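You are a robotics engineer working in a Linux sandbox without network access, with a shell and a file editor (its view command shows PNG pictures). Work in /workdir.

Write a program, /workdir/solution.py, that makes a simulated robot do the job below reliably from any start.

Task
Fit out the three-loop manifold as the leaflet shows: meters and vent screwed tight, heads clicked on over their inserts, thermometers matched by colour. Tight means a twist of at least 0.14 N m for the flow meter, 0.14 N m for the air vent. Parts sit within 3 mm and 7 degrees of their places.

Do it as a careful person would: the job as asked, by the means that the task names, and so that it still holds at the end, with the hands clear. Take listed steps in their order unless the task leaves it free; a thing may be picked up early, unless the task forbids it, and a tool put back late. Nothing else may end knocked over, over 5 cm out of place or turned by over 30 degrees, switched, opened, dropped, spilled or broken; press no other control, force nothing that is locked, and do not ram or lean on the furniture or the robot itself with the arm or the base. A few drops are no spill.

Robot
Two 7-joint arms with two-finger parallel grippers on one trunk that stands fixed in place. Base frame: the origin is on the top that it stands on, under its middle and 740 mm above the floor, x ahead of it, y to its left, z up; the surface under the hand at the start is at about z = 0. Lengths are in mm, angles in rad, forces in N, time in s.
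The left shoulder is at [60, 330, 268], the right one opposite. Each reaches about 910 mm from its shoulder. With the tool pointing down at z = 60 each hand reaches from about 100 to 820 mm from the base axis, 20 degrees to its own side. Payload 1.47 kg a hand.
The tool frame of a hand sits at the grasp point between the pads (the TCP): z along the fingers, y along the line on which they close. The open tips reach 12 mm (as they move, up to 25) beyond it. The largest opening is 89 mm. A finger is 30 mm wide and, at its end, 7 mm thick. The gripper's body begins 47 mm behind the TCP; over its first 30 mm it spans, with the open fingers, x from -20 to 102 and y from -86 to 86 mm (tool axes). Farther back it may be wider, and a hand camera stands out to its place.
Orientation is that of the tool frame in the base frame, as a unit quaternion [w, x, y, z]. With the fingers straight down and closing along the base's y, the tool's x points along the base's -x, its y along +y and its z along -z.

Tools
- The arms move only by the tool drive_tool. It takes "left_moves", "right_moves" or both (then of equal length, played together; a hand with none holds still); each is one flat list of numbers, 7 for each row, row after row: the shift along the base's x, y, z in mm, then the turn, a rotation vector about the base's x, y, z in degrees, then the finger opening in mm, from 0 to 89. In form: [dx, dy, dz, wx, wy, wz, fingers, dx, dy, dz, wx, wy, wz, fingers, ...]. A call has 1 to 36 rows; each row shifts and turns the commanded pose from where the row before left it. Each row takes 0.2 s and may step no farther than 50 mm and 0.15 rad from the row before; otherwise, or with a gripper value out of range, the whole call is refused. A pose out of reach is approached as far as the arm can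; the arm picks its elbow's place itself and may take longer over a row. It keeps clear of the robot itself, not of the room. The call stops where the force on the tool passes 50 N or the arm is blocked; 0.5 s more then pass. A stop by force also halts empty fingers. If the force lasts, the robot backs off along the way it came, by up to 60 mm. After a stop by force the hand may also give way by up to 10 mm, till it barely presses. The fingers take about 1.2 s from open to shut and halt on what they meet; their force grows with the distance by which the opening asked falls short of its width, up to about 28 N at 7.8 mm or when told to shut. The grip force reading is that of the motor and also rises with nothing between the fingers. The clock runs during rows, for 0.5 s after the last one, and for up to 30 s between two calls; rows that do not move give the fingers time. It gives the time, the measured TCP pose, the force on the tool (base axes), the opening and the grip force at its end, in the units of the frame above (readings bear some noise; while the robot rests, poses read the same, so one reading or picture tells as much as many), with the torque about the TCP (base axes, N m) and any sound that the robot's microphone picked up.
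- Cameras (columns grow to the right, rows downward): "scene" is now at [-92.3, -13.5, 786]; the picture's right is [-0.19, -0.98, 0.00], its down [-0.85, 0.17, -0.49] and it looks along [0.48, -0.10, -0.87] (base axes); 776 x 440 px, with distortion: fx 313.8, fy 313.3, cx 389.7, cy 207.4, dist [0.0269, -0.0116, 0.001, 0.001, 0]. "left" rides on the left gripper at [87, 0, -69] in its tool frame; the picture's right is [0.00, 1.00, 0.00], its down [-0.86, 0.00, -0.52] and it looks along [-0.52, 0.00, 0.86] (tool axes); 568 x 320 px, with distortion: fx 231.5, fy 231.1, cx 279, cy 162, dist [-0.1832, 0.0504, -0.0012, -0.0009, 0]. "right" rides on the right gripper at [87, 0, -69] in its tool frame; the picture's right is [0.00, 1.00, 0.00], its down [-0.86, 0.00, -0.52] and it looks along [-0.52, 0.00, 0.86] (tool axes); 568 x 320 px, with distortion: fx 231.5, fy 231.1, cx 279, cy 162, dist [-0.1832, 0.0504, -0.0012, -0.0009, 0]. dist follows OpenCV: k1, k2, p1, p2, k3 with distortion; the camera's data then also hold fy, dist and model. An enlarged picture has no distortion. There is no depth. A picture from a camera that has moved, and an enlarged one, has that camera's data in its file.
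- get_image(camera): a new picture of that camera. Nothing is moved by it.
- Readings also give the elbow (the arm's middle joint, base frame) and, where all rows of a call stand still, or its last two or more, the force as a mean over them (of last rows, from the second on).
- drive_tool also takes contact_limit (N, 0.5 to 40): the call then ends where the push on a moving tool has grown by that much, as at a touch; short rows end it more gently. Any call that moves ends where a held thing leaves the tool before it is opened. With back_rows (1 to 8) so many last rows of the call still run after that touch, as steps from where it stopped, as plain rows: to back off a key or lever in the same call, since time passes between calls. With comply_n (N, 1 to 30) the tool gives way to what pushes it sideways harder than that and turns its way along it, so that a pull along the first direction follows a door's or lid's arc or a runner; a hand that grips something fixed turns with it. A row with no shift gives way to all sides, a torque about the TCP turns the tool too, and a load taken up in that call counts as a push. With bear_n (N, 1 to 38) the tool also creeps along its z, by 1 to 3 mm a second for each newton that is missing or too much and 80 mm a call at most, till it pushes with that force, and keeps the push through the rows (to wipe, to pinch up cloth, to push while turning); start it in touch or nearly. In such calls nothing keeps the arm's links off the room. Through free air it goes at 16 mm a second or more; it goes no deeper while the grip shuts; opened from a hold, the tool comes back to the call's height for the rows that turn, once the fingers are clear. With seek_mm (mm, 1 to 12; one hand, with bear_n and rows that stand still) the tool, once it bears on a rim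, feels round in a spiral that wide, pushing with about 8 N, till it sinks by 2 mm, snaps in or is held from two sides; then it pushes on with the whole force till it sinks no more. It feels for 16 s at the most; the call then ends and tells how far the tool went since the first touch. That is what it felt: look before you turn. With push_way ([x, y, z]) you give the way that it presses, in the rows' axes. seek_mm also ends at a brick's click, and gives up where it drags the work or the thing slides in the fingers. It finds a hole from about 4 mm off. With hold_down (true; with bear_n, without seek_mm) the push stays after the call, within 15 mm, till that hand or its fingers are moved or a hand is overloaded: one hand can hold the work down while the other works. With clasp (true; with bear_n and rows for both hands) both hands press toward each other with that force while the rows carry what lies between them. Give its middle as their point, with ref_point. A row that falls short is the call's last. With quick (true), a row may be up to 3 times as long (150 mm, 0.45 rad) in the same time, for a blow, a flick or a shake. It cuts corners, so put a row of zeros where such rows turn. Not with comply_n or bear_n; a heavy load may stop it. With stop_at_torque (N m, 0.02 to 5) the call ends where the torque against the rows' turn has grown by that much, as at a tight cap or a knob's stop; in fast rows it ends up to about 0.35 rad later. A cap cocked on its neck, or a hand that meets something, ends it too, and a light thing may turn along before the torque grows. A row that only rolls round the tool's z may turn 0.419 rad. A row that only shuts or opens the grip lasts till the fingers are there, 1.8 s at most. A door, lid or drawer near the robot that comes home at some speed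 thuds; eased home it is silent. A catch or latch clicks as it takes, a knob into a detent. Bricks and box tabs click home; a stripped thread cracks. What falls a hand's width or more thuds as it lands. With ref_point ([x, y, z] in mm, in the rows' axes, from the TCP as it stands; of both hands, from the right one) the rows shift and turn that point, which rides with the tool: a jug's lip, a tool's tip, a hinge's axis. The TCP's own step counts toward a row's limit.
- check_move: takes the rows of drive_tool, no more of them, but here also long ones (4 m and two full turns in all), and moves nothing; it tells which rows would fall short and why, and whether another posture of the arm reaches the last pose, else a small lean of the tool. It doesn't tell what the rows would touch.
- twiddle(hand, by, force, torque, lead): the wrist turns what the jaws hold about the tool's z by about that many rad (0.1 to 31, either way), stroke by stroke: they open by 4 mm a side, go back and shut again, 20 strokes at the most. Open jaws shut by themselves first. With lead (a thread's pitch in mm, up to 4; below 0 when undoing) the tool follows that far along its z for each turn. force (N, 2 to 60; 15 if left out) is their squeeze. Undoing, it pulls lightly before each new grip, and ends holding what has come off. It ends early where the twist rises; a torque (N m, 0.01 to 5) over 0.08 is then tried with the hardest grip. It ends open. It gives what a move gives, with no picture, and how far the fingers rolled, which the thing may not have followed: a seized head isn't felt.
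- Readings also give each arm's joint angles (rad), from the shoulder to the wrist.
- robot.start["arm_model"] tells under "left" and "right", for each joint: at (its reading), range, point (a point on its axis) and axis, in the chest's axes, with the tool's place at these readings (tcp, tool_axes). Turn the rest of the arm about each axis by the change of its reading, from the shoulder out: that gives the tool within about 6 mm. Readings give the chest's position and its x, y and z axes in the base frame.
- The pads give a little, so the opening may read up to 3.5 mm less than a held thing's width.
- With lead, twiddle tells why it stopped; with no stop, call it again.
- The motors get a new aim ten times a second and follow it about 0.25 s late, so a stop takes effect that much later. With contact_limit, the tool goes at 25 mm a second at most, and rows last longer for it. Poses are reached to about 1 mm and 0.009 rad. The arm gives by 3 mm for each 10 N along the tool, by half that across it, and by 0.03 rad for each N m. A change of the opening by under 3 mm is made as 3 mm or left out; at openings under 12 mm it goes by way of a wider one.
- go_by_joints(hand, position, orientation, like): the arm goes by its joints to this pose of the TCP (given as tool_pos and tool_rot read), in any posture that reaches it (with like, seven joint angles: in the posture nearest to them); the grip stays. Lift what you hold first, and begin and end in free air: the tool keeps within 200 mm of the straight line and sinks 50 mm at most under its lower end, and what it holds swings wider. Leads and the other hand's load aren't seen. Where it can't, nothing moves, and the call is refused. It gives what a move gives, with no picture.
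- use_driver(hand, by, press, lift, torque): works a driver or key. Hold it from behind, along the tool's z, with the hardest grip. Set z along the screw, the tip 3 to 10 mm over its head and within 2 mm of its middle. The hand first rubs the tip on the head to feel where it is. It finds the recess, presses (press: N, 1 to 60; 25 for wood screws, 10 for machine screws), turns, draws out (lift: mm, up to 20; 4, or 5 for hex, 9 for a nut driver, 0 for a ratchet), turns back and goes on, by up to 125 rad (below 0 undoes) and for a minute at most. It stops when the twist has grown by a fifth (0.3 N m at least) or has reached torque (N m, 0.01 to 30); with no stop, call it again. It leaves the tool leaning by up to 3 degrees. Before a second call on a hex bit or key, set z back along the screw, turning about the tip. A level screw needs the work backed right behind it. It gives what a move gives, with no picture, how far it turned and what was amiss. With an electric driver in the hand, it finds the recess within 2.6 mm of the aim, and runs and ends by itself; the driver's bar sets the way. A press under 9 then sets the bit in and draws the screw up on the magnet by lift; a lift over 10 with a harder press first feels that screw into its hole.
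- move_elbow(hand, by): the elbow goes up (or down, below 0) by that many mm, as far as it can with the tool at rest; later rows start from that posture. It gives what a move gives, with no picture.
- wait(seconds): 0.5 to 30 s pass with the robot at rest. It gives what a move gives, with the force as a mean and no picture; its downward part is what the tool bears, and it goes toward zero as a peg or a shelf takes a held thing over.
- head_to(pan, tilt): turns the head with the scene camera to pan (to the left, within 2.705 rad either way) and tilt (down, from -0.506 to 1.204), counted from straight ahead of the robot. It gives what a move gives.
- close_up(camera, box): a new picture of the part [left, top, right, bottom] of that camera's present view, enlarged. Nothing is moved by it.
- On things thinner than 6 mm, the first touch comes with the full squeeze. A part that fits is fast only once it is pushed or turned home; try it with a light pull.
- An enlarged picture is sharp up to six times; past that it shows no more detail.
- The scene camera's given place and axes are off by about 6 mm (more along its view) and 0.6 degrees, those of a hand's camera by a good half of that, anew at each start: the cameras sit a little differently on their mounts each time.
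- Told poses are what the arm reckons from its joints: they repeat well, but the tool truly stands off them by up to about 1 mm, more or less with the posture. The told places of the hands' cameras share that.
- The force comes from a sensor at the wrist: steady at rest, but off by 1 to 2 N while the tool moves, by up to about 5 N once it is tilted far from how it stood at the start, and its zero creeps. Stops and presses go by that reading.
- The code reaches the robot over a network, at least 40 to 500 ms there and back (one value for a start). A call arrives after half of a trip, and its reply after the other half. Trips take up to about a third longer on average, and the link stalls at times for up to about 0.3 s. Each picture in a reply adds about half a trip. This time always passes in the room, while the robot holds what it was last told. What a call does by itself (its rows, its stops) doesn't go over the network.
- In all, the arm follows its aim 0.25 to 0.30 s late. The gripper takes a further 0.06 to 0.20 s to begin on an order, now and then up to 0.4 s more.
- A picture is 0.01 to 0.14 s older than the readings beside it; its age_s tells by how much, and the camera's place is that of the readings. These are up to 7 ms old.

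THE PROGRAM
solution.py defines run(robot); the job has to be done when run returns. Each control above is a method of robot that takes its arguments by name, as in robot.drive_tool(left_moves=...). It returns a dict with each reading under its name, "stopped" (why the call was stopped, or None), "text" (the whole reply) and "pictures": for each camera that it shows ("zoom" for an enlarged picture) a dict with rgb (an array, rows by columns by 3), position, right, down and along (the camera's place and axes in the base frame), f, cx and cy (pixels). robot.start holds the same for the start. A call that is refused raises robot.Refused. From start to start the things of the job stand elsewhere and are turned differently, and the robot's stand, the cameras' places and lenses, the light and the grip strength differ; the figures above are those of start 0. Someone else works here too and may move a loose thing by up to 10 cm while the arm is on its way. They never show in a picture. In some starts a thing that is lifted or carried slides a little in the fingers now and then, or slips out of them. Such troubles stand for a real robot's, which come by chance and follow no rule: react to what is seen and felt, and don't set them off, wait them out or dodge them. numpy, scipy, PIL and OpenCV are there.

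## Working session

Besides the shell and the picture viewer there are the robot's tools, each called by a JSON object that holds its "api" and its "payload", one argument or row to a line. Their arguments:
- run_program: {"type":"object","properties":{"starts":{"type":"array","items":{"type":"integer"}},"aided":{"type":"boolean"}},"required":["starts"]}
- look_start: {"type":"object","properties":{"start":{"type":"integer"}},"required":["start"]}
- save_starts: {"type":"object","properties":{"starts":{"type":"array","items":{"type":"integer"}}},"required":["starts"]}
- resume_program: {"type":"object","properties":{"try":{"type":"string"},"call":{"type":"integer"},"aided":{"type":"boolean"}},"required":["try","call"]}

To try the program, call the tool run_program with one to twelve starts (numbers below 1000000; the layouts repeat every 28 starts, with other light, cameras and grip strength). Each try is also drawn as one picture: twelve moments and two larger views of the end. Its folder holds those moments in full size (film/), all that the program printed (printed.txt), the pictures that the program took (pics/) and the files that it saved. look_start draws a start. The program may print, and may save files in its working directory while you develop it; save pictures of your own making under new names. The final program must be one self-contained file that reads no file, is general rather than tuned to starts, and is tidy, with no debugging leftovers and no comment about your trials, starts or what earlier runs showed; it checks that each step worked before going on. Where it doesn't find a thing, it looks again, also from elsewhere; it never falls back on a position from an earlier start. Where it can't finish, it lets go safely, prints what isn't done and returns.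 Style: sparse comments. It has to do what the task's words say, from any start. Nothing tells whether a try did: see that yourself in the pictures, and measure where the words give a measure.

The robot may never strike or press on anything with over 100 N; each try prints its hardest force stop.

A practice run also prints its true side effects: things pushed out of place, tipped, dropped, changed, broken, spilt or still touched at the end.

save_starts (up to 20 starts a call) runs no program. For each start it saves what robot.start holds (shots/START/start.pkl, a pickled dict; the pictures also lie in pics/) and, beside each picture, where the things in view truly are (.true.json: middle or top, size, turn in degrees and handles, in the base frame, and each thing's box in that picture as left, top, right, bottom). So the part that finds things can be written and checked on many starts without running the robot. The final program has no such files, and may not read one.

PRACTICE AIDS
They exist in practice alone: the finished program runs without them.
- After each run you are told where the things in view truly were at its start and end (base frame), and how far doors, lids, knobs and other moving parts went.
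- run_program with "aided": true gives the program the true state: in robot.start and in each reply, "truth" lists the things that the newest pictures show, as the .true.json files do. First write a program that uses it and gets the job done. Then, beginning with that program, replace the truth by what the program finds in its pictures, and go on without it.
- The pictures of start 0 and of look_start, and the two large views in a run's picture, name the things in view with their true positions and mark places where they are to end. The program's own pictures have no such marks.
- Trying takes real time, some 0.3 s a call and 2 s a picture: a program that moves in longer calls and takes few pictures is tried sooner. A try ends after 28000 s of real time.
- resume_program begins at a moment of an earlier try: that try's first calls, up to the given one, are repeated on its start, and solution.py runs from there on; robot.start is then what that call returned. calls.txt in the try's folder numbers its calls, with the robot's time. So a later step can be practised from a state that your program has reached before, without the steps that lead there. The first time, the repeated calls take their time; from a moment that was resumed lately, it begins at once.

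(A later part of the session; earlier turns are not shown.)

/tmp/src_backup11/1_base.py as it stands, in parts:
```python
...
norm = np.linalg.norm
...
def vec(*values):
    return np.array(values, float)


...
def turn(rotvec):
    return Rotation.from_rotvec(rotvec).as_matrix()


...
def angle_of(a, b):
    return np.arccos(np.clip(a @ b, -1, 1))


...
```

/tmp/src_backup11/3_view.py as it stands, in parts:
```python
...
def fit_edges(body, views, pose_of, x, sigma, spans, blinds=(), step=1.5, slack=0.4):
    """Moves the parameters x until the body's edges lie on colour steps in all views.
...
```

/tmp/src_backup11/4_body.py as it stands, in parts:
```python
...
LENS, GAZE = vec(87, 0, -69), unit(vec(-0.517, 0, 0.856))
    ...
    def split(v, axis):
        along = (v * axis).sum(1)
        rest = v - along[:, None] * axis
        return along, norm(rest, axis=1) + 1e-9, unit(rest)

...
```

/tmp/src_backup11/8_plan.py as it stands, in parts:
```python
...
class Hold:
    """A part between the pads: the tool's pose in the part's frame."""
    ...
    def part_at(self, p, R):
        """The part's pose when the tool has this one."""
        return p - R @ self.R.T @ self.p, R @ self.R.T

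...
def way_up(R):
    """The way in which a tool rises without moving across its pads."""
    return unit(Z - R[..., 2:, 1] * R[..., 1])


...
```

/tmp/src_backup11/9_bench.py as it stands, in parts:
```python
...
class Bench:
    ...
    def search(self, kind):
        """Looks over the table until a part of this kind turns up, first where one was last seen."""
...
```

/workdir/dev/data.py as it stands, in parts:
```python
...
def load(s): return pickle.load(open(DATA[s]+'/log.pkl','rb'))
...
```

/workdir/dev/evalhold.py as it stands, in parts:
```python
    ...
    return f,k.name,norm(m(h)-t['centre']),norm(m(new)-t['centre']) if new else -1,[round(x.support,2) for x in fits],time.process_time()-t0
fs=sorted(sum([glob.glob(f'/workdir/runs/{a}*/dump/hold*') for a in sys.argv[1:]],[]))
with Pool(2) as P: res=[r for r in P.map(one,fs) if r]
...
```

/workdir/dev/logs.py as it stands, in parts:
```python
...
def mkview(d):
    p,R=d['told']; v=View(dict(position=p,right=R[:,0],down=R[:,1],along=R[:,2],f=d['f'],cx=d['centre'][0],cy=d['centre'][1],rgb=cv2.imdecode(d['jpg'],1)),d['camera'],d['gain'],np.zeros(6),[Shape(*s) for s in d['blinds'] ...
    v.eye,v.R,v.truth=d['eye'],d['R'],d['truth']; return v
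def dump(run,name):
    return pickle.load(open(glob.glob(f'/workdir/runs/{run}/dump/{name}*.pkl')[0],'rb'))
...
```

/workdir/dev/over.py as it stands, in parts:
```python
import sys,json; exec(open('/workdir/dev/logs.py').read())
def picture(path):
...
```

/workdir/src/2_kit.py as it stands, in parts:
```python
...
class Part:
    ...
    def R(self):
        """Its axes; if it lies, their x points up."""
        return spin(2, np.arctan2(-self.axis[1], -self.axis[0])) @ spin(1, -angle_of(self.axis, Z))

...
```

```bash
cd /workdir && cp /tmp/src_backup11/2_kit.py src/2_kit.py && cat > dev/cachehold.py <<'EOF'
exec(open('/workdir/dev/logs.py').read())
from multiprocessing import Pool
cv2.setNumThreads(1)
def one(f):
    d=pickle.load(open(f,'rb'))
    if len(d['hold'])<4: return None
    v=mkview(d['view']); k=NAMES[d['hold'][0]]
    hold=Hold(k,*d['hold'][1:]); p,R=d['p'],d['R']
    foot,axes=hold.part_at(p,R)
    T=[t for t in v.truth if t['name']==k.name]
    if not T: return None
    t=min(T,key=lambda t:norm(foot+axes[:,2]*k.body.length/2-t['centre']))
    pivot,sag=p+12*R[:,2],-way_up(R)
    ways=np.stack([sag,R[:,1],np.cross(sag,R[:,1]),np.zeros(3),R@GAZE],1)
    def pose_of(x):
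        tw=turn(R[:,1]*x[3]); return pivot+ways@x+tw@(foot-pivot),tw@axes
    def rec(tag,x,sigma,spans):
        fit=fit_edges(k.body,[v],pose_of,x,sigma,spans)
        s,a=pose_of(fit.x*(1,1,1,1,0))
        return dict(tag=tag,x=fit.x,sup=fit.support,dfoot=norm(s-foot),err=s+a[:,2]*k.body.length/2-t['centre'],dt=np.degrees(angle_of(a[:,2],Z))-t['tilt'])
    out=[rec('first',np.zeros(5),vec(1.2,.3,1,.02,2),(2.5,1.2))]
    if out[0]['sup']<0.75:
        for s in (0,6,12,18,24):
            if s==12 and max(o['sup'] for o in out)>0.62: break
            out.append(rec(('tight',s),vec(s,0,0,0,0),vec(4,.3,1.5,.02,2),(4,2,1.2)))
            for a in (-.2,0,.2): out.append(rec(('wide',s,a),vec(s,0,0,a,0),vec(4,.3,1.5,.15,2),(4,2,1.2)))
    return dict(f=f[14:].replace('/dump',''),kind=k.name,err=foot+axes[:,2]*k.body.length/2-t['centre'],dt=np.degrees(angle_of(axes[:,2],Z))-t['tilt'],ttilt=t['tilt'],fits=out)
fs=sorted(sum([glob.glob(f'/workdir/runs/{a}*/dump/hold*') for a in sys.argv[1:]],[]))
t0=time.time()
with Pool(2) as P: res=[r for r in P.imap(one,fs,8) if r]
pickle.dump(res,open('/tmp/holdfits.pkl','wb')); print(len(res),time.time()-t0)
EOF
OMP_NUM_THREADS=1 OPENBLAS_NUM_THREADS=1 python3 dev/cachehold.py 031 032 034 035 036 037 040 041
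```

```text
1817 248.83413243293762
```

```bash
cd /workdir && cat > dev/tunehold.py <<'EOF'
import pickle,numpy as np,itertools,sys
from numpy.linalg import norm
D=pickle.load(open('/tmp/holdfits.pkl','rb'))
def choose(r,mode,flat=0,lin=0,bonus=.07,thr=.07,ps=.011):
    F=r['fits']; best=F[0]
    for enough,slides in ((.75,(0,6)),(.45,(12,18,24))):
        if best['sup']<enough:
            c=[f for f in F[1:] if f['tag'][1] in slides and ((f['tag'][0]=='wide' and (mode!='tight' or f['tag'][2]!=0)) or (f['tag'][0]=='tight' and mode!='wide'))]
            b=best
            best=max([b]+c,key=lambda f:f['sup']+bonus*(f is b)-ps*abs(f['x'][0])-flat*(abs(f['x'][3])>thr)-lin*abs(f['x'][3]))
    if best['sup']<.3 or (best['dfoot']<1.5 and abs(best['x'][3])<.045): return r
    return best
def ev(show=False,**k):
    C=[choose(r,**k) for r in D]
    e=np.array([norm(c['err']) for c in C]); t=np.array([abs(c['dt']) for c in C])
    was=np.array([abs(r['dt'])>4.5 for r in D])
    print(k,f'err>3 {np.sum(e>3)} >4 {np.sum(e>4)} rms {np.sqrt(np.mean(e**2)):.3f}; tilt>3 {np.sum(t>3)} new>4.5 {np.sum((t>4.5)&~was)} kept {np.sum((t>4.5)&was)}/{was.sum()} >7 {np.sum(t>7)}')
    if show:
        for r,c,ee,tt in zip(D,C,e,t):
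            if ee>3 or tt>4.5 or abs(r['dt'])>4.5: print('   ',r['f'],r['kind'],f"err {norm(r['err']):.1f}->{ee:.1f} dt {r['dt']:.0f}->{c['dt']:.0f} sup {r['fits'][0]['sup']:.2f}",c.get('tag'),round(c.get('sup',0),2))
if __name__=='__main__':
    ev(mode='wide')
    for mode in ('wide','tight','both'):
        for flat,lin in ((.05,0),(.1,0),(.15,0),(.2,0),(0,.3),(0,.5),(0,.8),(.05,.3),(.1,.2)):
            ev(mode=mode,flat=flat,lin=lin)
EOF
python3 dev/tunehold.py
```

```text
{'mode': 'wide'} err>3 17 >4 5 rms 1.129; tilt>3 51 new>4.5 14 kept 12/30 >7 12
{'mode': 'wide', 'flat': 0.05, 'lin': 0} err>3 15 >4 5 rms 1.125; tilt>3 46 new>4.5 6 kept 20/30 >7 14
{'mode': 'wide', 'flat': 0.1, 'lin': 0} err>3 15 >4 6 rms 1.126; tilt>3 47 new>4.5 3 kept 23/30 >7 16
{'mode': 'wide', 'flat': 0.15, 'lin': 0} err>3 15 >4 6 rms 1.131; tilt>3 48 new>4.5 3 kept 24/30 >7 17
{'mode': 'wide', 'flat': 0.2, 'lin': 0} err>3 14 >4 5 rms 1.126; tilt>3 48 new>4.5 2 kept 25/30 >7 18
{'mode': 'wide', 'flat': 0, 'lin': 0.3} err>3 14 >4 5 rms 1.121; tilt>3 41 new>4.5 5 kept 16/30 >7 10
{'mode': 'wide', 'flat': 0, 'lin': 0.5} err>3 14 >4 5 rms 1.126; tilt>3 45 new>4.5 5 kept 23/30 >7 16
{'mode': 'wide', 'flat': 0, 'lin': 0.8} err>3 14 >4 5 rms 1.123; tilt>3 44 new>4.5 3 kept 24/30 >7 17
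{'mode': 'wide', 'flat': 0.05, 'lin': 0.3} err>3 15 >4 6 rms 1.131; tilt>3 45 new>4.5 2 kept 23/30 >7 16
{'mode': 'wide', 'flat': 0.1, 'lin': 0.2} err>3 15 >4 6 rms 1.130; tilt>3 46 new>4.5 2 kept 24/30 >7 17
{'mode': 'tight', 'flat': 0.05, 'lin': 0} err>3 15 >4 7 rms 1.127; tilt>3 44 new>4.5 3 kept 20/30 >7 15
{'mode': 'tight', 'flat': 0.1, 'lin': 0} err>3 14 >4 7 rms 1.122; tilt>3 46 new>4.5 2 kept 23/30 >7 17
{'mode': 'tight', 'flat': 0.15, 'lin': 0} err>3 14 >4 7 rms 1.127; tilt>3 47 new>4.5 2 kept 24/30 >7 18
{'mode': 'tight', 'flat': 0.2, 'lin': 0} err>3 13 >4 6 rms 1.122; tilt>3 47 new>4.5 1 kept 25/30 >7 19
{'mode': 'tight', 'flat': 0, 'lin': 0.3} err>3 14 >4 7 rms 1.123; tilt>3 40 new>4.5 4 kept 16/30 >7 11
{'mode': 'tight', 'flat': 0, 'lin': 0.5} err>3 14 >4 7 rms 1.128; tilt>3 44 new>4.5 4 kept 23/30 >7 17
{'mode': 'tight', 'flat': 0, 'lin': 0.8} err>3 13 >4 6 rms 1.120; tilt>3 43 new>4.5 2 kept 24/30 >7 18
{'mode': 'tight', 'flat': 0.05, 'lin': 0.3} err>3 14 >4 7 rms 1.128; tilt>3 45 new>4.5 2 kept 23/30 >7 17
{'mode': 'tight', 'flat': 0.1, 'lin': 0.2} err>3 14 >4 7 rms 1.127; tilt>3 46 new>4.5 2 kept 24/30 >7 18
{'mode': 'both', 'flat': 0.05, 'lin': 0} err>3 15 >4 6 rms 1.127; tilt>3 46 new>4.5 5 kept 20/30 >7 15
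{'mode': 'both', 'flat': 0.1, 'lin': 0} err>3 15 >4 7 rms 1.128; tilt>3 48 new>4.5 3 kept 23/30 >7 17
{'mode': 'both', 'flat': 0.15, 'lin': 0} err>3 15 >4 7 rms 1.133; tilt>3 49 new>4.5 3 kept 24/30 >7 18
{'mode': 'both', 'flat': 0.2, 'lin': 0} err>3 14 >4 6 rms 1.128; tilt>3 49 new>4.5 2 kept 25/30 >7 19
{'mode': 'both', 'flat': 0, 'lin': 0.3} err>3 14 >4 6 rms 1.122; tilt>3 39 new>4.5 4 kept 16/30 >7 11
{'mode': 'both', 'flat': 0, 'lin': 0.5} err>3 14 >4 6 rms 1.127; tilt>3 43 new>4.5 4 kept 23/30 >7 17
{'mode': 'both', 'flat': 0, 'lin': 0.8} err>3 14 >4 6 rms 1.124; tilt>3 43 new>4.5 2 kept 24/30 >7 18
{'mode': 'both', 'flat': 0.05, 'lin': 0.3} err>3 15 >4 7 rms 1.132; tilt>3 45 new>4.5 2 kept 23/30 >7 17
{'mode': 'both', 'flat': 0.1, 'lin': 0.2} err>3 15 >4 7 rms 1.132; tilt>3 46 new>4.5 2 kept 24/30 >7 18
```

```bash
cd /workdir && python3 -c "
import sys; sys.path.insert(0,'dev')
from tunehold import *
ev(True,mode='wide',lin=.3)
print()
for r in D:
    if abs(r['dt'])>4.5 or (abs(choose(r,mode='wide')['dt'])>4.5):
        F=r['fits']; good=[f for f in F if abs(f['dt'])<3 and norm(f['err'])<3]; bad=[f for f in F[1:] if abs(f['dt'])>4.5]
        s=lambda L:' '.join(f\"{f['sup']:.2f}/tw{np.degrees(f['x'][3]):.0f}/s{f['x'][0]:.0f}\" for f in sorted(L,key=lambda f:-f['sup'])[:2])
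        print(r['f'][:26],r['kind'][:8],f\"dt {r['dt']:.0f} first {F[0]['sup']:.2f} GOOD\",s(good),'BAD',s(bad))
"
```

```text
{'mode': 'wide', 'lin': 0.3} err>3 14 >4 5 rms 1.121; tilt>3 41 new>4.5 5 kept 16/30 >7 10
    031_start24/hold_404_24.pkl air vent err 2.9->3.7 dt -0->-2 sup 0.45 first 0.45
    032_start10/hold_896_79.pkl red thermometer err 1.7->0.6 dt -0->5 sup 0.30 ('wide', 0, 0) 0.43
    032_start10/hold_901_80.pkl red thermometer err 1.8->0.9 dt -6->-3 sup 0.56 first 0.56
    032_start19/hold_559_42.pkl actuator head err 2.2->3.9 dt -0->-1 sup 0.52 ('wide', 6, 0.2) 0.64
    032_start19/hold_568_43.pkl actuator head err 3.4->4.2 dt -1->3 sup 0.56 ('wide', 0, 0.2) 0.71
    032_start5/hold_409_32.pkl valve insert err 1.3->1.3 dt -9->-9 sup 0.37 None 0
    032_start9/hold_582_51.pkl valve insert err 0.3->1.1 dt 9->0 sup 0.46 ('wide', 0, -0.2) 0.62
    032_start9/hold_858_76.pkl actuator head err 3.7->3.7 dt -8->-8 sup 0.68 None 0
    034_start29/hold_159_8.pkl flow meter err 2.6->1.4 dt 6->-1 sup 0.34 ('wide', 0, 0.2) 0.45
    034_start29/hold_754_51.pkl blue thermometer err 1.0->1.1 dt -8->1 sup 0.59 ('wide', 0, 0) 0.81
    034_start30/hold_162_10.pkl flow meter err 2.1->2.1 dt -6->-6 sup 0.54 None 0
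    034_start38/hold_943_84.pkl red thermometer err 0.3->0.7 dt 0->5 sup 0.46 first 0.46
    034_start38/hold_948_85.pkl red thermometer err 0.3->0.3 dt -5->-5 sup 0.42 None 0
    034_start39/hold_615_49.pkl actuator head err 4.2->3.5 dt -8->-6 sup 0.48 first 0.48
    035_start36/hold_819_154.pkl valve insert err 1.5->3.3 dt 0->0 sup 0.42 ('wide', 0, 0) 0.53
    035_start36/hold_826_155.pkl valve insert err 3.3->3.3 dt 0->0 sup 0.42 None 0
    035_start37/hold_652_48.pkl valve insert err 0.4->1.4 dt 9->2 sup 0.61 ('wide', 0, 0.2) 0.73
    035_start42/hold_693_62.pkl valve insert err 0.7->4.6 dt -22->-8 sup 0.34 ('wide', 0, 0.2) 0.61
    035_start45/hold_169_9.pkl flow meter err 3.0->3.0 dt -1->-1 sup 0.51 None 0
    035_start45/hold_320_20.pkl air vent err 6.3->4.4 dt -23->3 sup 0.22 ('wide', 6, -0.2) 0.47
    035_start45/hold_659_45.pkl actuator head err 3.9->1.3 dt -5->-2 sup 0.51 first 0.51
    035_start46/hold_150_9.pkl flow meter err 6.0->6.0 dt -8->-8 sup 0.46 None 0
    035_start54/hold_553_43.pkl actuator head err 4.3->3.1 dt 2->0 sup 0.53 first 0.53
    037_start36/hold_926_83.pkl actuator head err 1.2->1.7 dt 0->5 sup 0.59 ('wide', 6, 0) 0.73
    037_start49/hold_211_14.pkl flow meter err 2.3->2.3 dt 7->7 sup 0.48 None 0
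    037_start53/hold_962_88.pkl actuator head err 6.1->1.3 dt -18->0 sup 0.23 ('wide', 0, 0.2) 0.54
    037_start58/hold_161_10.pkl flow meter err 2.9->2.9 dt -9->-9 sup 0.44 None 0
    037_start65/hold_506_69.pkl air vent err 2.1->0.5 dt 7->4 sup 0.55 first 0.55
    037_start65/hold_512_70.pkl air vent err 0.8->0.8 dt -5->-5 sup 0.60 None 0
    037_start65/hold_760_87.pkl valve insert err 0.7->0.8 dt 9->3 sup 0.65 ('wide', 0, 0.2) 0.78
    037_start92/hold_157_10.pkl flow meter err 0.6->1.8 dt 0->5 sup 0.60 ('wide', 0, 0.2) 0.72
    040_start121/hold_592_42.pkl valve insert err 0.5->1.7 dt 9->1 sup 0.52 ('wide', 0, -0.2) 0.64
    040_start121/hold_749_55.pkl actuator head err 5.1->5.1 dt -10->-10 sup 0.74 None 0
    040_start149/hold_536_41.pkl valve insert err 2.2->0.8 dt -5->0 sup 0.41 ('wide', 0, 0.2) 0.55
    040_start177/hold_123_6.pkl flow meter err 0.2->0.2 dt -7->-7 sup 0.43 None 0
    040_start177/hold_708_61.pkl valve insert err 0.9->0.9 dt 10->10 sup 0.69 None 0
    040_start205/hold_345_26.pkl air vent err 3.7->3.7 dt -12->-12 sup 0.54 None 0
    040_start205/hold_519_40.pkl valve insert err 1.2->1.3 dt 9->1 sup 0.68 ('wide', 0, -0.2) 0.79
    040_start233/hold_490_36.pkl valve insert err 0.9->1.5 dt 10->2 sup 0.65 ('wide', 0, 0.2) 0.78
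    040_start261/hold_900_122.pkl valve insert err 1.2->1.2 dt 9->9 sup 0.66 None 0
    041_start345/hold_118_5.pkl flow meter err 8.5->1.6 dt -4->-5 sup 0.19 ('wide', 6, 0) 0.42
    041_start345/hold_124_6.pkl flow meter err 1.5->1.5 dt -5->-5 sup 0.28 None 0

032_start10/hold_896_79.pk red ther dt -0 first 0.30 GOOD 0.31/tw-0/s-1 0.30/tw-0/s0 BAD 0.43/tw5/s1 0.43/tw5/s1
032_start10/hold_901_80.pk red ther dt -6 first 0.56 GOOD 0.59/tw-5/s-1 BAD 0.44/tw0/s0 0.25/tw15/s0
032_start5/hold_399_31.pkl valve in dt -0 first 0.45 GOOD 0.45/tw-0/s0 BAD 0.57/tw8/s10 0.56/tw9/s8
032_start5/hold_409_32.pkl valve in dt -9 first 0.37 GOOD 0.41/tw-7/s2 BAD 0.38/tw-4/s1 0.37/tw-3/s1
032_start9/hold_582_51.pkl valve in dt 9 first 0.46 GOOD 0.62/tw9/s0 0.61/tw10/s0 BAD 0.47/tw-1/s3 0.41/tw2/s8
032_start9/hold_852_75.pkl actuator dt -4 first 0.59 GOOD  BAD 0.70/tw12/s2 0.69/tw11/s3
032_start9/hold_858_76.pkl actuator dt -8 first 0.68 GOOD 0.72/tw-9/s-3 BAD 0.69/tw2/s0 0.68/tw1/s1
034_start29/hold_159_8.pkl flow met dt 6 first 0.34 GOOD 0.45/tw7/s-1 0.40/tw4/s-2 BAD 0.25/tw-1/s1 0.22/tw-15/s-0
034_start29/hold_293_19.pk air vent dt 0 first 0.46 GOOD 0.47/tw0/s0 0.47/tw0/s0 BAD 0.56/tw5/s1 0.54/tw6/s1
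034_start29/hold_754_51.pk blue the dt -8 first 0.59 GOOD 0.81/tw9/s1 0.81/tw9/s1 BAD 0.59/tw2/s2 0.59/tw2/s2
034_start30/hold_162_10.pk flow met dt -6 first 0.54 GOOD 0.52/tw4/s0 0.49/tw6/s2 BAD 0.54/tw1/s0 0.43/tw-1/s2
034_start38/hold_943_84.pk red ther dt 0 first 0.46 GOOD 0.35/tw-1/s-0 BAD 0.46/tw5/s1 0.44/tw5/s1
034_start38/hold_948_85.pk red ther dt -5 first 0.42 GOOD 0.36/tw-6/s-1 BAD 0.43/tw0/s0 0.43/tw0/s0
034_start39/hold_609_48.pk actuator dt 0 first 0.50 GOOD 0.50/tw-0/s-1 0.50/tw-0/s1 BAD 0.60/tw8/s2 0.31/tw6/s0
034_start39/hold_615_49.pk actuator dt -8 first 0.48 GOOD 0.47/tw-8/s-2 0.47/tw-8/s-1 BAD 0.56/tw0/s4 0.55/tw-0/s3
035_start37/hold_652_48.pk valve in dt 9 first 0.61 GOOD 0.73/tw-9/s1 0.73/tw-8/s1 BAD 0.62/tw-1/s-0 0.57/tw6/s1
035_start42/hold_693_62.pk valve in dt -22 first 0.34 GOOD  BAD 0.61/tw14/s5 0.61/tw14/s5
035_start43/hold_133_8.pkl flow met dt 0 first 0.45 GOOD 0.45/tw0/s-0 0.33/tw3/s0 BAD 0.53/tw9/s-0 0.42/tw5/s-0
035_start45/hold_320_20.pk air vent dt -23 first 0.22 GOOD  BAD 0.36/tw-16/s4 0.35/tw-15/s5
035_start45/hold_659_45.pk actuator dt -5 first 0.51 GOOD 0.52/tw-5/s-3 0.52/tw-5/s-3 BAD 0.21/tw-0/s20 0.16/tw31/s25
035_start46/hold_150_9.pkl flow met dt -8 first 0.46 GOOD 0.58/tw7/s4 0.56/tw7/s3 BAD 0.53/tw15/s2 0.47/tw2/s4
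037_start36/hold_926_83.pk actuator dt 0 first 0.59 GOOD 0.70/tw-1/s0 0.59/tw-1/s0 BAD 0.73/tw-4/s-2 0.09/tw-19/s3
037_start49/hold_211_14.pk flow met dt 7 first 0.48 GOOD 0.48/tw-8/s-1 BAD 0.48/tw2/s-1 0.47/tw9/s-2
037_start53/hold_962_88.pk actuator dt -18 first 0.23 GOOD 0.54/tw18/s-2 BAD 0.23/tw3/s-1 0.22/tw4/s-1
037_start58/hold_161_10.pk flow met dt -9 first 0.44 GOOD 0.53/tw7/s0 0.51/tw9/s0 BAD 0.46/tw1/s1 0.45/tw1/s1
037_start65/hold_506_69.pk air vent dt 7 first 0.55 GOOD 0.60/tw-6/s1 0.60/tw-6/s0 BAD 0.55/tw-3/s1 0.41/tw-1/s5
037_start65/hold_512_70.pk air vent dt -5 first 0.60 GOOD 0.61/tw-2/s1 0.61/tw-2/s1 BAD 0.34/tw-11/s5 0.28/tw-21/s11
037_start65/hold_760_87.pk valve in dt 9 first 0.65 GOOD 0.78/tw-10/s2 0.78/tw-8/s1 BAD 0.65/tw-1/s-0 0.53/tw3/s2
037_start72/hold_552_38.pk actuator dt -0 first 0.38 GOOD 0.43/tw-1/s0 0.40/tw1/s1 BAD 0.49/tw6/s1 0.44/tw8/s2
037_start92/hold_157_10.pk flow met dt 0 first 0.60 GOOD 0.61/tw-2/s0 0.60/tw-2/s0 BAD 0.72/tw5/s0 0.40/tw-13/s1
040_start121/hold_592_42.p valve in dt 9 first 0.52 GOOD 0.64/tw9/s-0 0.64/tw9/s-0 BAD 0.52/tw-1/s2 0.39/tw-10/s6
040_start121/hold_743_54.p actuator dt -1 first 0.66 GOOD 0.70/tw-1/s-1 0.66/tw1/s2 BAD 0.75/tw9/s2 0.75/tw9/s3
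040_start121/hold_749_55.p actuator dt -10 first 0.74 GOOD  BAD 0.74/tw-0/s1 0.74/tw-0/s2
040_start149/hold_536_41.p valve in dt -5 first 0.41 GOOD 0.55/tw5/s1 0.55/tw5/s1 BAD 0.24/tw16/s-0 0.20/tw0/s21
040_start177/hold_117_5.pk flow met dt -1 first 0.51 GOOD  BAD 0.59/tw-7/s-0 0.40/tw10/s1
040_start177/hold_123_6.pk flow met dt -7 first 0.43 GOOD  BAD 0.48/tw-1/s-1 0.48/tw-0/s-1
040_start177/hold_708_61.p valve in dt 10 first 0.69 GOOD 0.79/tw-9/s1 0.78/tw-10/s2 BAD 0.69/tw-0/s-1 0.54/tw11/s1
040_start205/hold_339_25.p air vent dt 0 first 0.33 GOOD 0.34/tw-1/s2 0.34/tw-1/s1 BAD 0.49/tw12/s3 0.35/tw16/s6
040_start205/hold_345_26.p air vent dt -12 first 0.54 GOOD 0.45/tw-12/s-3 0.45/tw-13/s-2 BAD 0.51/tw-5/s0 0.49/tw-0/s4
040_start205/hold_519_40.p valve in dt 9 first 0.68 GOOD 0.79/tw-9/s0 0.78/tw-7/s0 BAD 0.68/tw-1/s-1 0.20/tw-0/s7
040_start233/hold_490_36.p valve in dt 10 first 0.65 GOOD 0.79/tw-9/s1 0.78/tw-8/s1 BAD 0.67/tw-1/s-0 0.56/tw6/s2
040_start261/hold_900_122. valve in dt 9 first 0.66 GOOD 0.77/tw-10/s1 0.77/tw-10/s1 BAD 0.66/tw-1/s-1 0.53/tw17/s1
041_start345/hold_118_5.pk flow met dt -4 first 0.19 GOOD 0.34/tw7/s5 BAD 0.42/tw-0/s8 0.41/tw-0/s8
041_start345/hold_124_6.pk flow met dt -5 first 0.28 GOOD 0.31/tw4/s-2 0.29/tw7/s-3 BAD 0.28/tw-0/s-0 0.22/tw-21/s5
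```

```bash
cd /workdir && cat > /tmp/probe_seek.py <<'EOF'
import numpy as np
def run(robot):
    s = robot.start
    h = min(('left', 'right'), key=lambda h: s[h + '_tool_pos'][2])
    p0 = np.array(s[h + '_tool_pos']); gap = s[h + '_finger_gap']
    def show(tag):
        r = robot.get_image(camera=h)
        T = [t for t in r.get('truth', []) if t['name'] in ('flow meter', 'air vent')]
        T = sorted(T, key=lambda t: np.linalg.norm(np.array(t['centre']) - p0))[:1]
        print(tag, [(t['name'], t['centre'], t['tilt']) for t in T])
    show('before')
    r = robot.drive_tool(**{h + '_moves': [0, 0, 0, 0, 0, 0, 0] * 4}, seek_mm=5, bear_n=6, push_way=[0, 0, -1])
    print('moved', (np.array(r[h + '_tool_pos']) - p0).round(1), r[h + '_ft_force'], round(r['t'] - s['t'], 1), r['stopped'])
    show('sought')
    robot.drive_tool(**{h + '_moves': [0, 0, 0, 0, 0, 0, gap + 9]})
    robot.drive_tool(**{h + '_moves': [0, 0, 10, 0, 0, 0, gap + 9] * 2}, contact_limit=15)
    show('released')
EOF
cp /tmp/probe_seek.py solution.py
```

```text
(no output)
```

{"api": "resume_program", "payload": {
  "try": "032_start18",
  "call": 305,
  "aided": true
}}

```text
start 18: the program ran to its end; ended at 782 s after 6 calls; force stops 0; side effects: none; picture: runs/047_start18/film.png
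truly, at the start (base frame, mm): valve insert middle [195.0, 123.0, 15.0], turned 93.0 degrees; valve insert middle [272.0, 101.0, 15.0], turned 150.0 degrees; valve insert middle [360.0, 80.0, 15.0], turned -35.0 degrees; blue thermometer middle [279.0, 332.0, 18.0], turned 61.0 degrees; red thermometer middle [409.0, 208.0, 20.0], turned 93.0 degrees; actuator head middle [335.0, -652.0, 20.0], turned -169.0 degrees; actuator head middle [394.0, -584.0, 20.0], turned -179.0 degrees; flow meter middle [243.0, -388.0, 17.0], turned -59.0 degrees; actuator head middle [177.0, -552.0, 20.0], turned -128.0 degrees; flow meter middle [328.0, -407.0, 13.0], turned -16.0 degrees; air vent middle [373.0, -397.0, 17.0], turned -160.0 degrees; manifold leaflet middle [580.0, -103.0, 133.0], turned -88.0 degrees; meter holder middle [283.0, -489.0, 12.0], turned -93.0 degrees; valve holder middle [290.0, 200.0, 12.0], turned -90.0 degrees
truly, at the end (base frame, mm): valve insert middle [195.0, 123.0, 15.0], turned 93.0 degrees; valve insert middle [272.0, 101.0, 15.0], turned 150.0 degrees; valve insert middle [360.0, 80.0, 15.0], turned -35.0 degrees; blue thermometer middle [279.0, 332.0, 18.0], turned 61.0 degrees; red thermometer middle [409.0, 208.0, 20.0], turned 93.0 degrees; flow meter middle [336.0, -130.0, 115.0], turned 109.0 degrees; actuator head middle [394.0, -584.0, 20.0], turned -179.0 degrees; flow meter middle [336.0, -260.0, 115.0], turned -44.0 degrees; flow meter middle [336.0, -195.0, 115.0], turned -2.0 degrees; air vent middle [336.0, -323.0, 119.0], turned -63.0 degrees; meter holder middle [283.0, -489.0, 12.0], turned -93.0 degrees; manifold leaflet middle [580.0, -103.0, 133.0], turned -88.0 degrees; pipe coil middle [590.0, -600.0, 24.0],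 turned -90.0 degrees
before [('air vent', [337.0, -323.0, 122.0], 3)]
moved [-0.8 -0.3 -3.6] [0.3, 0.0, 0.8] 12.6 stopped in row 4 (right hand): it sank and bears again, or is held from two sides; the commanded pose is now the measured one
sought [('air vent', [336.0, -323.0, 119.0], 1)]
released [('air vent', [336.0, -323.0, 119.0], 0)]
```

{"api": "resume_program", "payload": {
  "try": "040_start177",
  "call": 126,
  "aided": true
}}

```text
start 177: the program ran to its end; ended at 215 s after 6 calls; force stops 0; side effects: none; picture: runs/048_start177/film.png
truly, at the start (base frame, mm): valve insert middle [155.0, 151.0, 15.0], turned -95.0 degrees; valve insert middle [359.0, 48.0, 12.0], turned -34.0 degrees; valve insert middle [488.0, 92.0, 15.0], turned 69.0 degrees; blue thermometer middle [247.0, 198.0, 20.0], turned 88.0 degrees; red thermometer middle [425.0, 265.0, 18.0], turned -138.0 degrees; actuator head middle [382.0, -563.0, 27.0], turned -122.0 degrees; flow meter middle [207.0, -420.0, 14.0], turned 146.0 degrees; actuator head middle [284.0, -630.0, 20.0], turned 154.0 degrees; flow meter middle [292.0, -438.0, 13.0], turned -93.0 degrees; actuator head middle [161.0, -572.0, 20.0], turned 62.0 degrees; air vent middle [285.0, -273.0, 30.0], turned 143.0 degrees; manifold leaflet middle [600.0, -202.0, 133.0], turned -93.0 degrees; valve holder middle [359.0, 136.0, 12.0], turned -96.0 degrees
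truly, at the end (base frame, mm): valve insert middle [155.0, 151.0, 15.0], turned -95.0 degrees; valve insert middle [359.0, 48.0, 12.0], turned -34.0 degrees; valve insert middle [488.0, 92.0, 15.0], turned 69.0 degrees; blue thermometer middle [247.0, 198.0, 20.0], turned 88.0 degrees; red thermometer middle [425.0, 265.0, 18.0], turned -138.0 degrees; flow meter middle [336.0, -130.0, 120.0], turned -19.0 degrees; actuator head middle [284.0, -630.0, 20.0], turned 154.0 degrees; flow meter middle [292.0, -438.0, 13.0], turned -93.0 degrees; actuator head middle [161.0, -572.0, 20.0], turned 62.0 degrees; flow meter middle [338.0, -495.0, 45.0], turned -90.0 degrees; air vent middle [285.0, -273.0, 30.0], turned 143.0 degrees; manifold leaflet middle [600.0, -202.0, 133.0], turned -93.0 degrees; valve holder middle [359.0, 136.0, 12.0], turned -96.0 degrees; meter holder middle [310.0, -495.0, 12.0], turned -90.0 degrees
before [('flow meter', [335.0, -130.0, 123.0], 6)]
moved [ 0.   0.2 -3.9] [0.0, -0.7, 0.5] 7.3 stopped in row 4 (right hand): it sank and bears again, or is held from two sides; the commanded pose is now the measured one
sought [('flow meter', [336.0, -130.0, 120.0], 0)]
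released [('flow meter', [336.0, -130.0, 120.0], 0)]
```

{"api": "resume_program", "payload": {
  "try": "040_start205",
  "call": 348,
  "aided": true
}}

```text
start 205: the program ran to its end; ended at 920 s after 6 calls; force stops 0; side effects: none; picture: runs/049_start205/film.png
truly, at the start (base frame, mm): valve insert middle [155.0, 151.0, 15.0], turned -95.0 degrees; valve insert middle [359.0, 48.0, 12.0], turned -34.0 degrees; valve insert middle [488.0, 92.0, 15.0], turned 69.0 degrees; blue thermometer middle [247.0, 198.0, 20.0], turned 88.0 degrees; red thermometer middle [425.0, 265.0, 18.0], turned -138.0 degrees; actuator head middle [382.0, -563.0, 27.0], turned -122.0 degrees; flow meter middle [207.0, -420.0, 14.0], turned 146.0 degrees; actuator head middle [284.0, -630.0, 20.0], turned 154.0 degrees; flow meter middle [292.0, -438.0, 13.0], turned -93.0 degrees; actuator head middle [161.0, -572.0, 20.0], turned 62.0 degrees; flow meter middle [338.0, -495.0, 45.0], turned -90.0 degrees; air vent middle [285.0, -273.0, 30.0], turned 143.0 degrees; manifold leaflet middle [600.0, -202.0, 133.0], turned -93.0 degrees; valve holder middle [359.0, 136.0, 12.0], turned -96.0 degrees; staple carton middle [570.0, 300.0, 35.0], turned -78.0 degrees
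truly, at the end (base frame, mm): valve insert middle [155.0, 151.0, 15.0], turned -95.0 degrees; valve insert middle [359.0, 48.0, 12.0], turned -34.0 degrees; valve insert middle [488.0, 92.0, 15.0], turned 69.0 degrees; blue thermometer middle [247.0, 198.0, 20.0], turned 88.0 degrees; actuator head middle [382.0, -563.0, 27.0], turned -122.0 degrees; flow meter middle [336.0, -130.0, 115.0], turned 32.0 degrees; actuator head middle [284.0, -630.0, 20.0], turned 154.0 degrees; flow meter middle [336.0, -195.0, 115.0], turned -60.0 degrees; actuator head middle [161.0, -572.0, 20.0], turned 62.0 degrees; flow meter middle [336.0, -260.0, 115.0], turned 97.0 degrees; air vent middle [474.0, -349.0, 16.0], turned 150.0 degrees; meter holder middle [310.0, -495.0, 12.0], turned -90.0 degrees; manifold leaflet middle [600.0, -202.0, 133.0], turned -93.0 degrees; pipe coil middle [590.0, -600.0, 24.0], turned -90.0 degrees
before [('air vent', [340.0, -321.0, 124.0], 12)]
moved [ 6.6  2.4 -7.2] [0.4, 1.6, 1.7] 7.7 stopped in row 4 (left hand): it sank and bears again, or is held from two sides; the commanded pose is now the measured one
sought [('air vent', [347.0, -319.0, 117.0], 14)]
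released [('flow meter', [336.0, -260.0, 115.0], 0)]
```

```bash
cd /workdir && cp /tmp/final_v3.py solution.py
```

```text
(no output)
```

```bash
cd /workdir && cat > /tmp/lat.py <<'EOF'
import glob,re,sys,numpy as np,collections
R=collections.defaultdict(list)
for f in sorted(sum([glob.glob(f'/workdir/runs/{a}*/log.txt') for a in sys.argv[1:]],[])):
    L=open(f).read().split('\n')
    for i,l in enumerate(L):
        if ' ENTER ' not in l: continue
        mouth=np.array(eval(re.search(r'\[.*\]',l)[0]))
        h=next((x for x in L[i-1:i-4:-1] if ' HOLD ' in x),'')
        if not h: continue
        kind=re.search(r'HOLD (.*?) sup',h)[1]
        j=next((k for k in range(i+1,min(i+30,len(L))) if re.search(r'LET_GO| ENTER | HOLD |!!',L[k])),None)
        if j is None or 'LET_GO' not in L[j]: continue
        foot=np.array(eval(re.search(r'\[.*\]',L[j])[0])); nx=next((x for x in L[j:] if re.search(r'= feel|!!',x)),'')
        R[kind].append((round(np.linalg.norm((foot-mouth)[:2]),1),round(mouth[2]-foot[2],1),'LOST' if 'not in its port' in nx else nx.split()[-1] if nx else '',f.split('/')[3]))
for k,v in R.items(): print(k,len(v),np.percentile([x[0] for x in v],[50,90,99]).round(1),[tuple(map(str,x)) for x in sorted(v)[-4:]])
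EOF
python3 /tmp/lat.py 031 032 034 035 036 037 040 041; echo; python3 /tmp/lat.py 045
cat > /tmp/seq.py <<'EOF'
import sys; sys.path.insert(0,'/workdir/dev')
from tunehold import *
import re,glob
second={}
for f in glob.glob('/workdir/runs/0[34]*/log.txt'):
    n=0
    for l in open(f):
        if ' TAKE ' in l: n=0
        if ' HOLD ' in l:
            second[f.split('/')[3]+'/'+l.split()[-1]+'.pkl']=n; n+=1
for r in D:
    c=choose(r,mode='wide')
    if second[r['f']]>0 and (abs(r['dt'])>3.9 or abs(c['dt'])>3.9 or (c is not r and abs(c['x'][3])>.06)):
        print(r['f'],r['kind'],second[r['f']],f"true {r['ttilt']} dt {r['dt']:.0f} -> {c['dt']:.0f} / {choose(r,mode='wide',lin=.8)['dt']:.0f} / {choose(r,mode='tight',lin=.8)['dt']:.0f}  err {norm(r['err']):.1f} -> {norm(c['err']):.1f} / {norm(choose(r,mode='wide',lin=.8)['err']):.1f} sup {r['fits'][0]['sup']:.2f} {c.get('sup',0):.2f}")
EOF
python3 /tmp/seq.py
```

```text
flow meter 227 [0.5 1.  1.7] [('1.4', '6.8', '4.3', '037_start36'), ('1.8', '5.6', '4.5', '031_start14'), ('1.9', '4.6', '3.8', '034_start47'), ('2.6', '4.5', '3.7', '034_start47')]
air vent 77 [0.7 1.7 2.7] [('2.2', '4.7', '4.4', '034_start30'), ('2.3', '4.1', '4.1', '031_start24'), ('2.4', '4.3', '4.3', '037_start52'), ('3.5', '6.5', '4.5', '034_start29')]
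valve insert 192 [0.7 1.3 2.1] [('1.8', '11.6', '0.4', '034_start54'), ('2.1', '8.8', '3.7', '031_start17'), ('2.2', '10.3', '1.0', '037_start49'), ('2.7', '12.6', '-0.3', '034_start47')]
actuator head 185 [0.6 1.2 4.5] [('3.0', '2.2', '9.9', '032_start9'), ('4.5', '10.5', '7.2', '032_start19'), ('4.6', '7.4', '9.3', '034_start39'), ('6.0', '8.8', '5.8', '040_start121')]
red thermometer 60 [0.6 1.2 1.8] [('1.6', '10.9', '-0.2', '034_start38'), ('1.6', '20.9', '-0.8', '034_start44'), ('1.7', '10.7', '-0.5', '032_start5'), ('1.9', '20.5', '-0.0', '031_start17')]
blue thermometer 60 [0.6 1.2 1.6] [('1.4', '19.9', '-0.2', '035_start36'), ('1.4', '20.0', '0.1', '035_start43'), ('1.5', '10.2', '-0.1', '032_start9'), ('1.8', '20.0', '-0.1', '037_start36')]

flow meter 27 [0.9 1.9 4.7] [('1.8', '4.0', 'LOST', '045_start588'), ('2.0', '5.7', 'LOST', '045_start599'), ('2.2', '5.6', '4.4', '045_start590'), ('5.6', '7.9', 'LOST', '045_start589')]
air vent 4 [2.4 3.2 3.2] [('0.6', '4.3', '3.7', '045_start593'), ('1.6', '6.1', '4.3', '045_start595'), ('3.1', '11.7', 'LOST', '045_start595'), ('3.2', '8.1', '4.4', '045_start588')]
032_start10/hold_901_80.pkl red thermometer 1 true 6 dt -6 -> -3 / -3 / -3  err 1.8 -> 0.9 / 0.9 sup 0.56 0.56
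032_start19/hold_568_43.pkl actuator head 1 true 1 dt -1 -> 3 / 3 / 3  err 3.4 -> 4.2 / 4.2 sup 0.56 0.71
032_start5/hold_409_32.pkl valve insert 1 true 9 dt -9 -> -9 / -9 / -9  err 1.3 -> 1.3 / 1.3 sup 0.37 0.00
032_start9/hold_379_35.pkl air vent 1 true 0 dt 0 -> 3 / 0 / 0  err 1.9 -> 1.4 / 1.9 sup 0.43 0.51
032_start9/hold_852_75.pkl actuator head 1 true 4 dt -4 -> 7 / -4 / -4  err 2.4 -> 3.6 / 2.4 sup 0.59 0.70
032_start9/hold_858_76.pkl actuator head 2 true 8 dt -8 -> -8 / -8 / -8  err 3.7 -> 3.7 / 3.7 sup 0.68 0.00
034_start32/hold_113_5.pkl flow meter 1 true 1 dt -1 -> 3 / 3 / 3  err 1.0 -> 0.8 / 0.8 sup 0.50 0.50
034_start38/hold_948_85.pkl red thermometer 1 true 5 dt -5 -> -5 / -5 / -5  err 0.3 -> 0.3 / 0.3 sup 0.42 0.00
034_start39/hold_609_48.pkl actuator head 1 true 0 dt 0 -> 9 / 0 / 0  err 1.0 -> 3.9 / 1.0 sup 0.50 0.60
034_start39/hold_615_49.pkl actuator head 2 true 8 dt -8 -> -6 / -6 / -8  err 4.2 -> 3.5 / 3.5 sup 0.48 0.48
034_start47/hold_882_70.pkl red thermometer 1 true 4 dt -4 -> 3 / -4 / -4  err 5.1 -> 1.8 / 5.1 sup 0.21 0.35
035_start37/hold_115_5.pkl flow meter 1 true 1 dt -1 -> 3 / 3 / 3  err 1.0 -> 0.4 / 0.4 sup 0.51 0.51
035_start41/hold_116_5.pkl flow meter 1 true 2 dt -2 -> 4 / 1 / 1  err 1.6 -> 1.7 / 1.6 sup 0.44 0.51
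035_start45/hold_659_45.pkl actuator head 1 true 5 dt -5 -> -2 / -2 / -2  err 3.9 -> 1.3 / 1.3 sup 0.51 0.51
037_start36/hold_935_84.pkl actuator head 1 true 4 dt -4 -> -1 / -2 / -2  err 1.9 -> 1.0 / 0.5 sup 0.70 0.79
037_start65/hold_512_70.pkl air vent 1 true 5 dt -5 -> -5 / -5 / -5  err 0.8 -> 0.8 / 0.8 sup 0.60 0.00
040_start121/hold_743_54.pkl actuator head 1 true 1 dt -1 -> 8 / -0 / -0  err 0.5 -> 4.8 / 1.2 sup 0.66 0.75
040_start121/hold_749_55.pkl actuator head 2 true 10 dt -10 -> -10 / -10 / -10  err 5.1 -> 5.1 / 5.1 sup 0.74 0.00
040_start149/hold_536_41.pkl valve insert 1 true 5 dt -5 -> 0 / -0 / -4  err 2.2 -> 0.8 / 0.8 sup 0.41 0.55
040_start149/hold_627_50.pkl valve insert 1 true 0 dt 0 -> 4 / 4 / 4  err 1.9 -> 1.1 / 1.1 sup 0.48 0.62
040_start177/hold_117_5.pkl flow meter 1 true 1 dt -1 -> 6 / 3 / 3  err 1.1 -> 1.0 / 0.9 sup 0.51 0.59
040_start177/hold_123_6.pkl flow meter 2 true 7 dt -7 -> -7 / -7 / -7  err 0.2 -> 0.2 / 0.2 sup 0.43 0.00
040_start177/hold_756_65.pkl valve insert 1 true 0 dt 0 -> 4 / 0 / 0  err 0.9 -> 0.8 / 0.9 sup 0.47 0.56
040_start205/hold_339_25.pkl air vent 1 true 0 dt 0 -> 12 / 0 / 0  err 0.5 -> 3.7 / 0.5 sup 0.33 0.49
040_start205/hold_345_26.pkl air vent 2 true 12 dt -12 -> -12 / -12 / -12  err 3.7 -> 3.7 / 3.7 sup 0.54 0.00
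040_start261/hold_113_5.pkl flow meter 1 true 0 dt 0 -> 4 / 4 / 4  err 0.7 -> 1.0 / 1.0 sup 0.47 0.47
041_start345/hold_118_5.pkl flow meter 1 true 5 dt -4 -> -5 / -5 / -5  err 8.5 -> 1.6 / 1.6 sup 0.19 0.42
041_start345/hold_124_6.pkl flow meter 2 true 5 dt -5 -> -5 / -5 / -5  err 1.5 -> 1.5 / 1.5 sup 0.28 0.00
```

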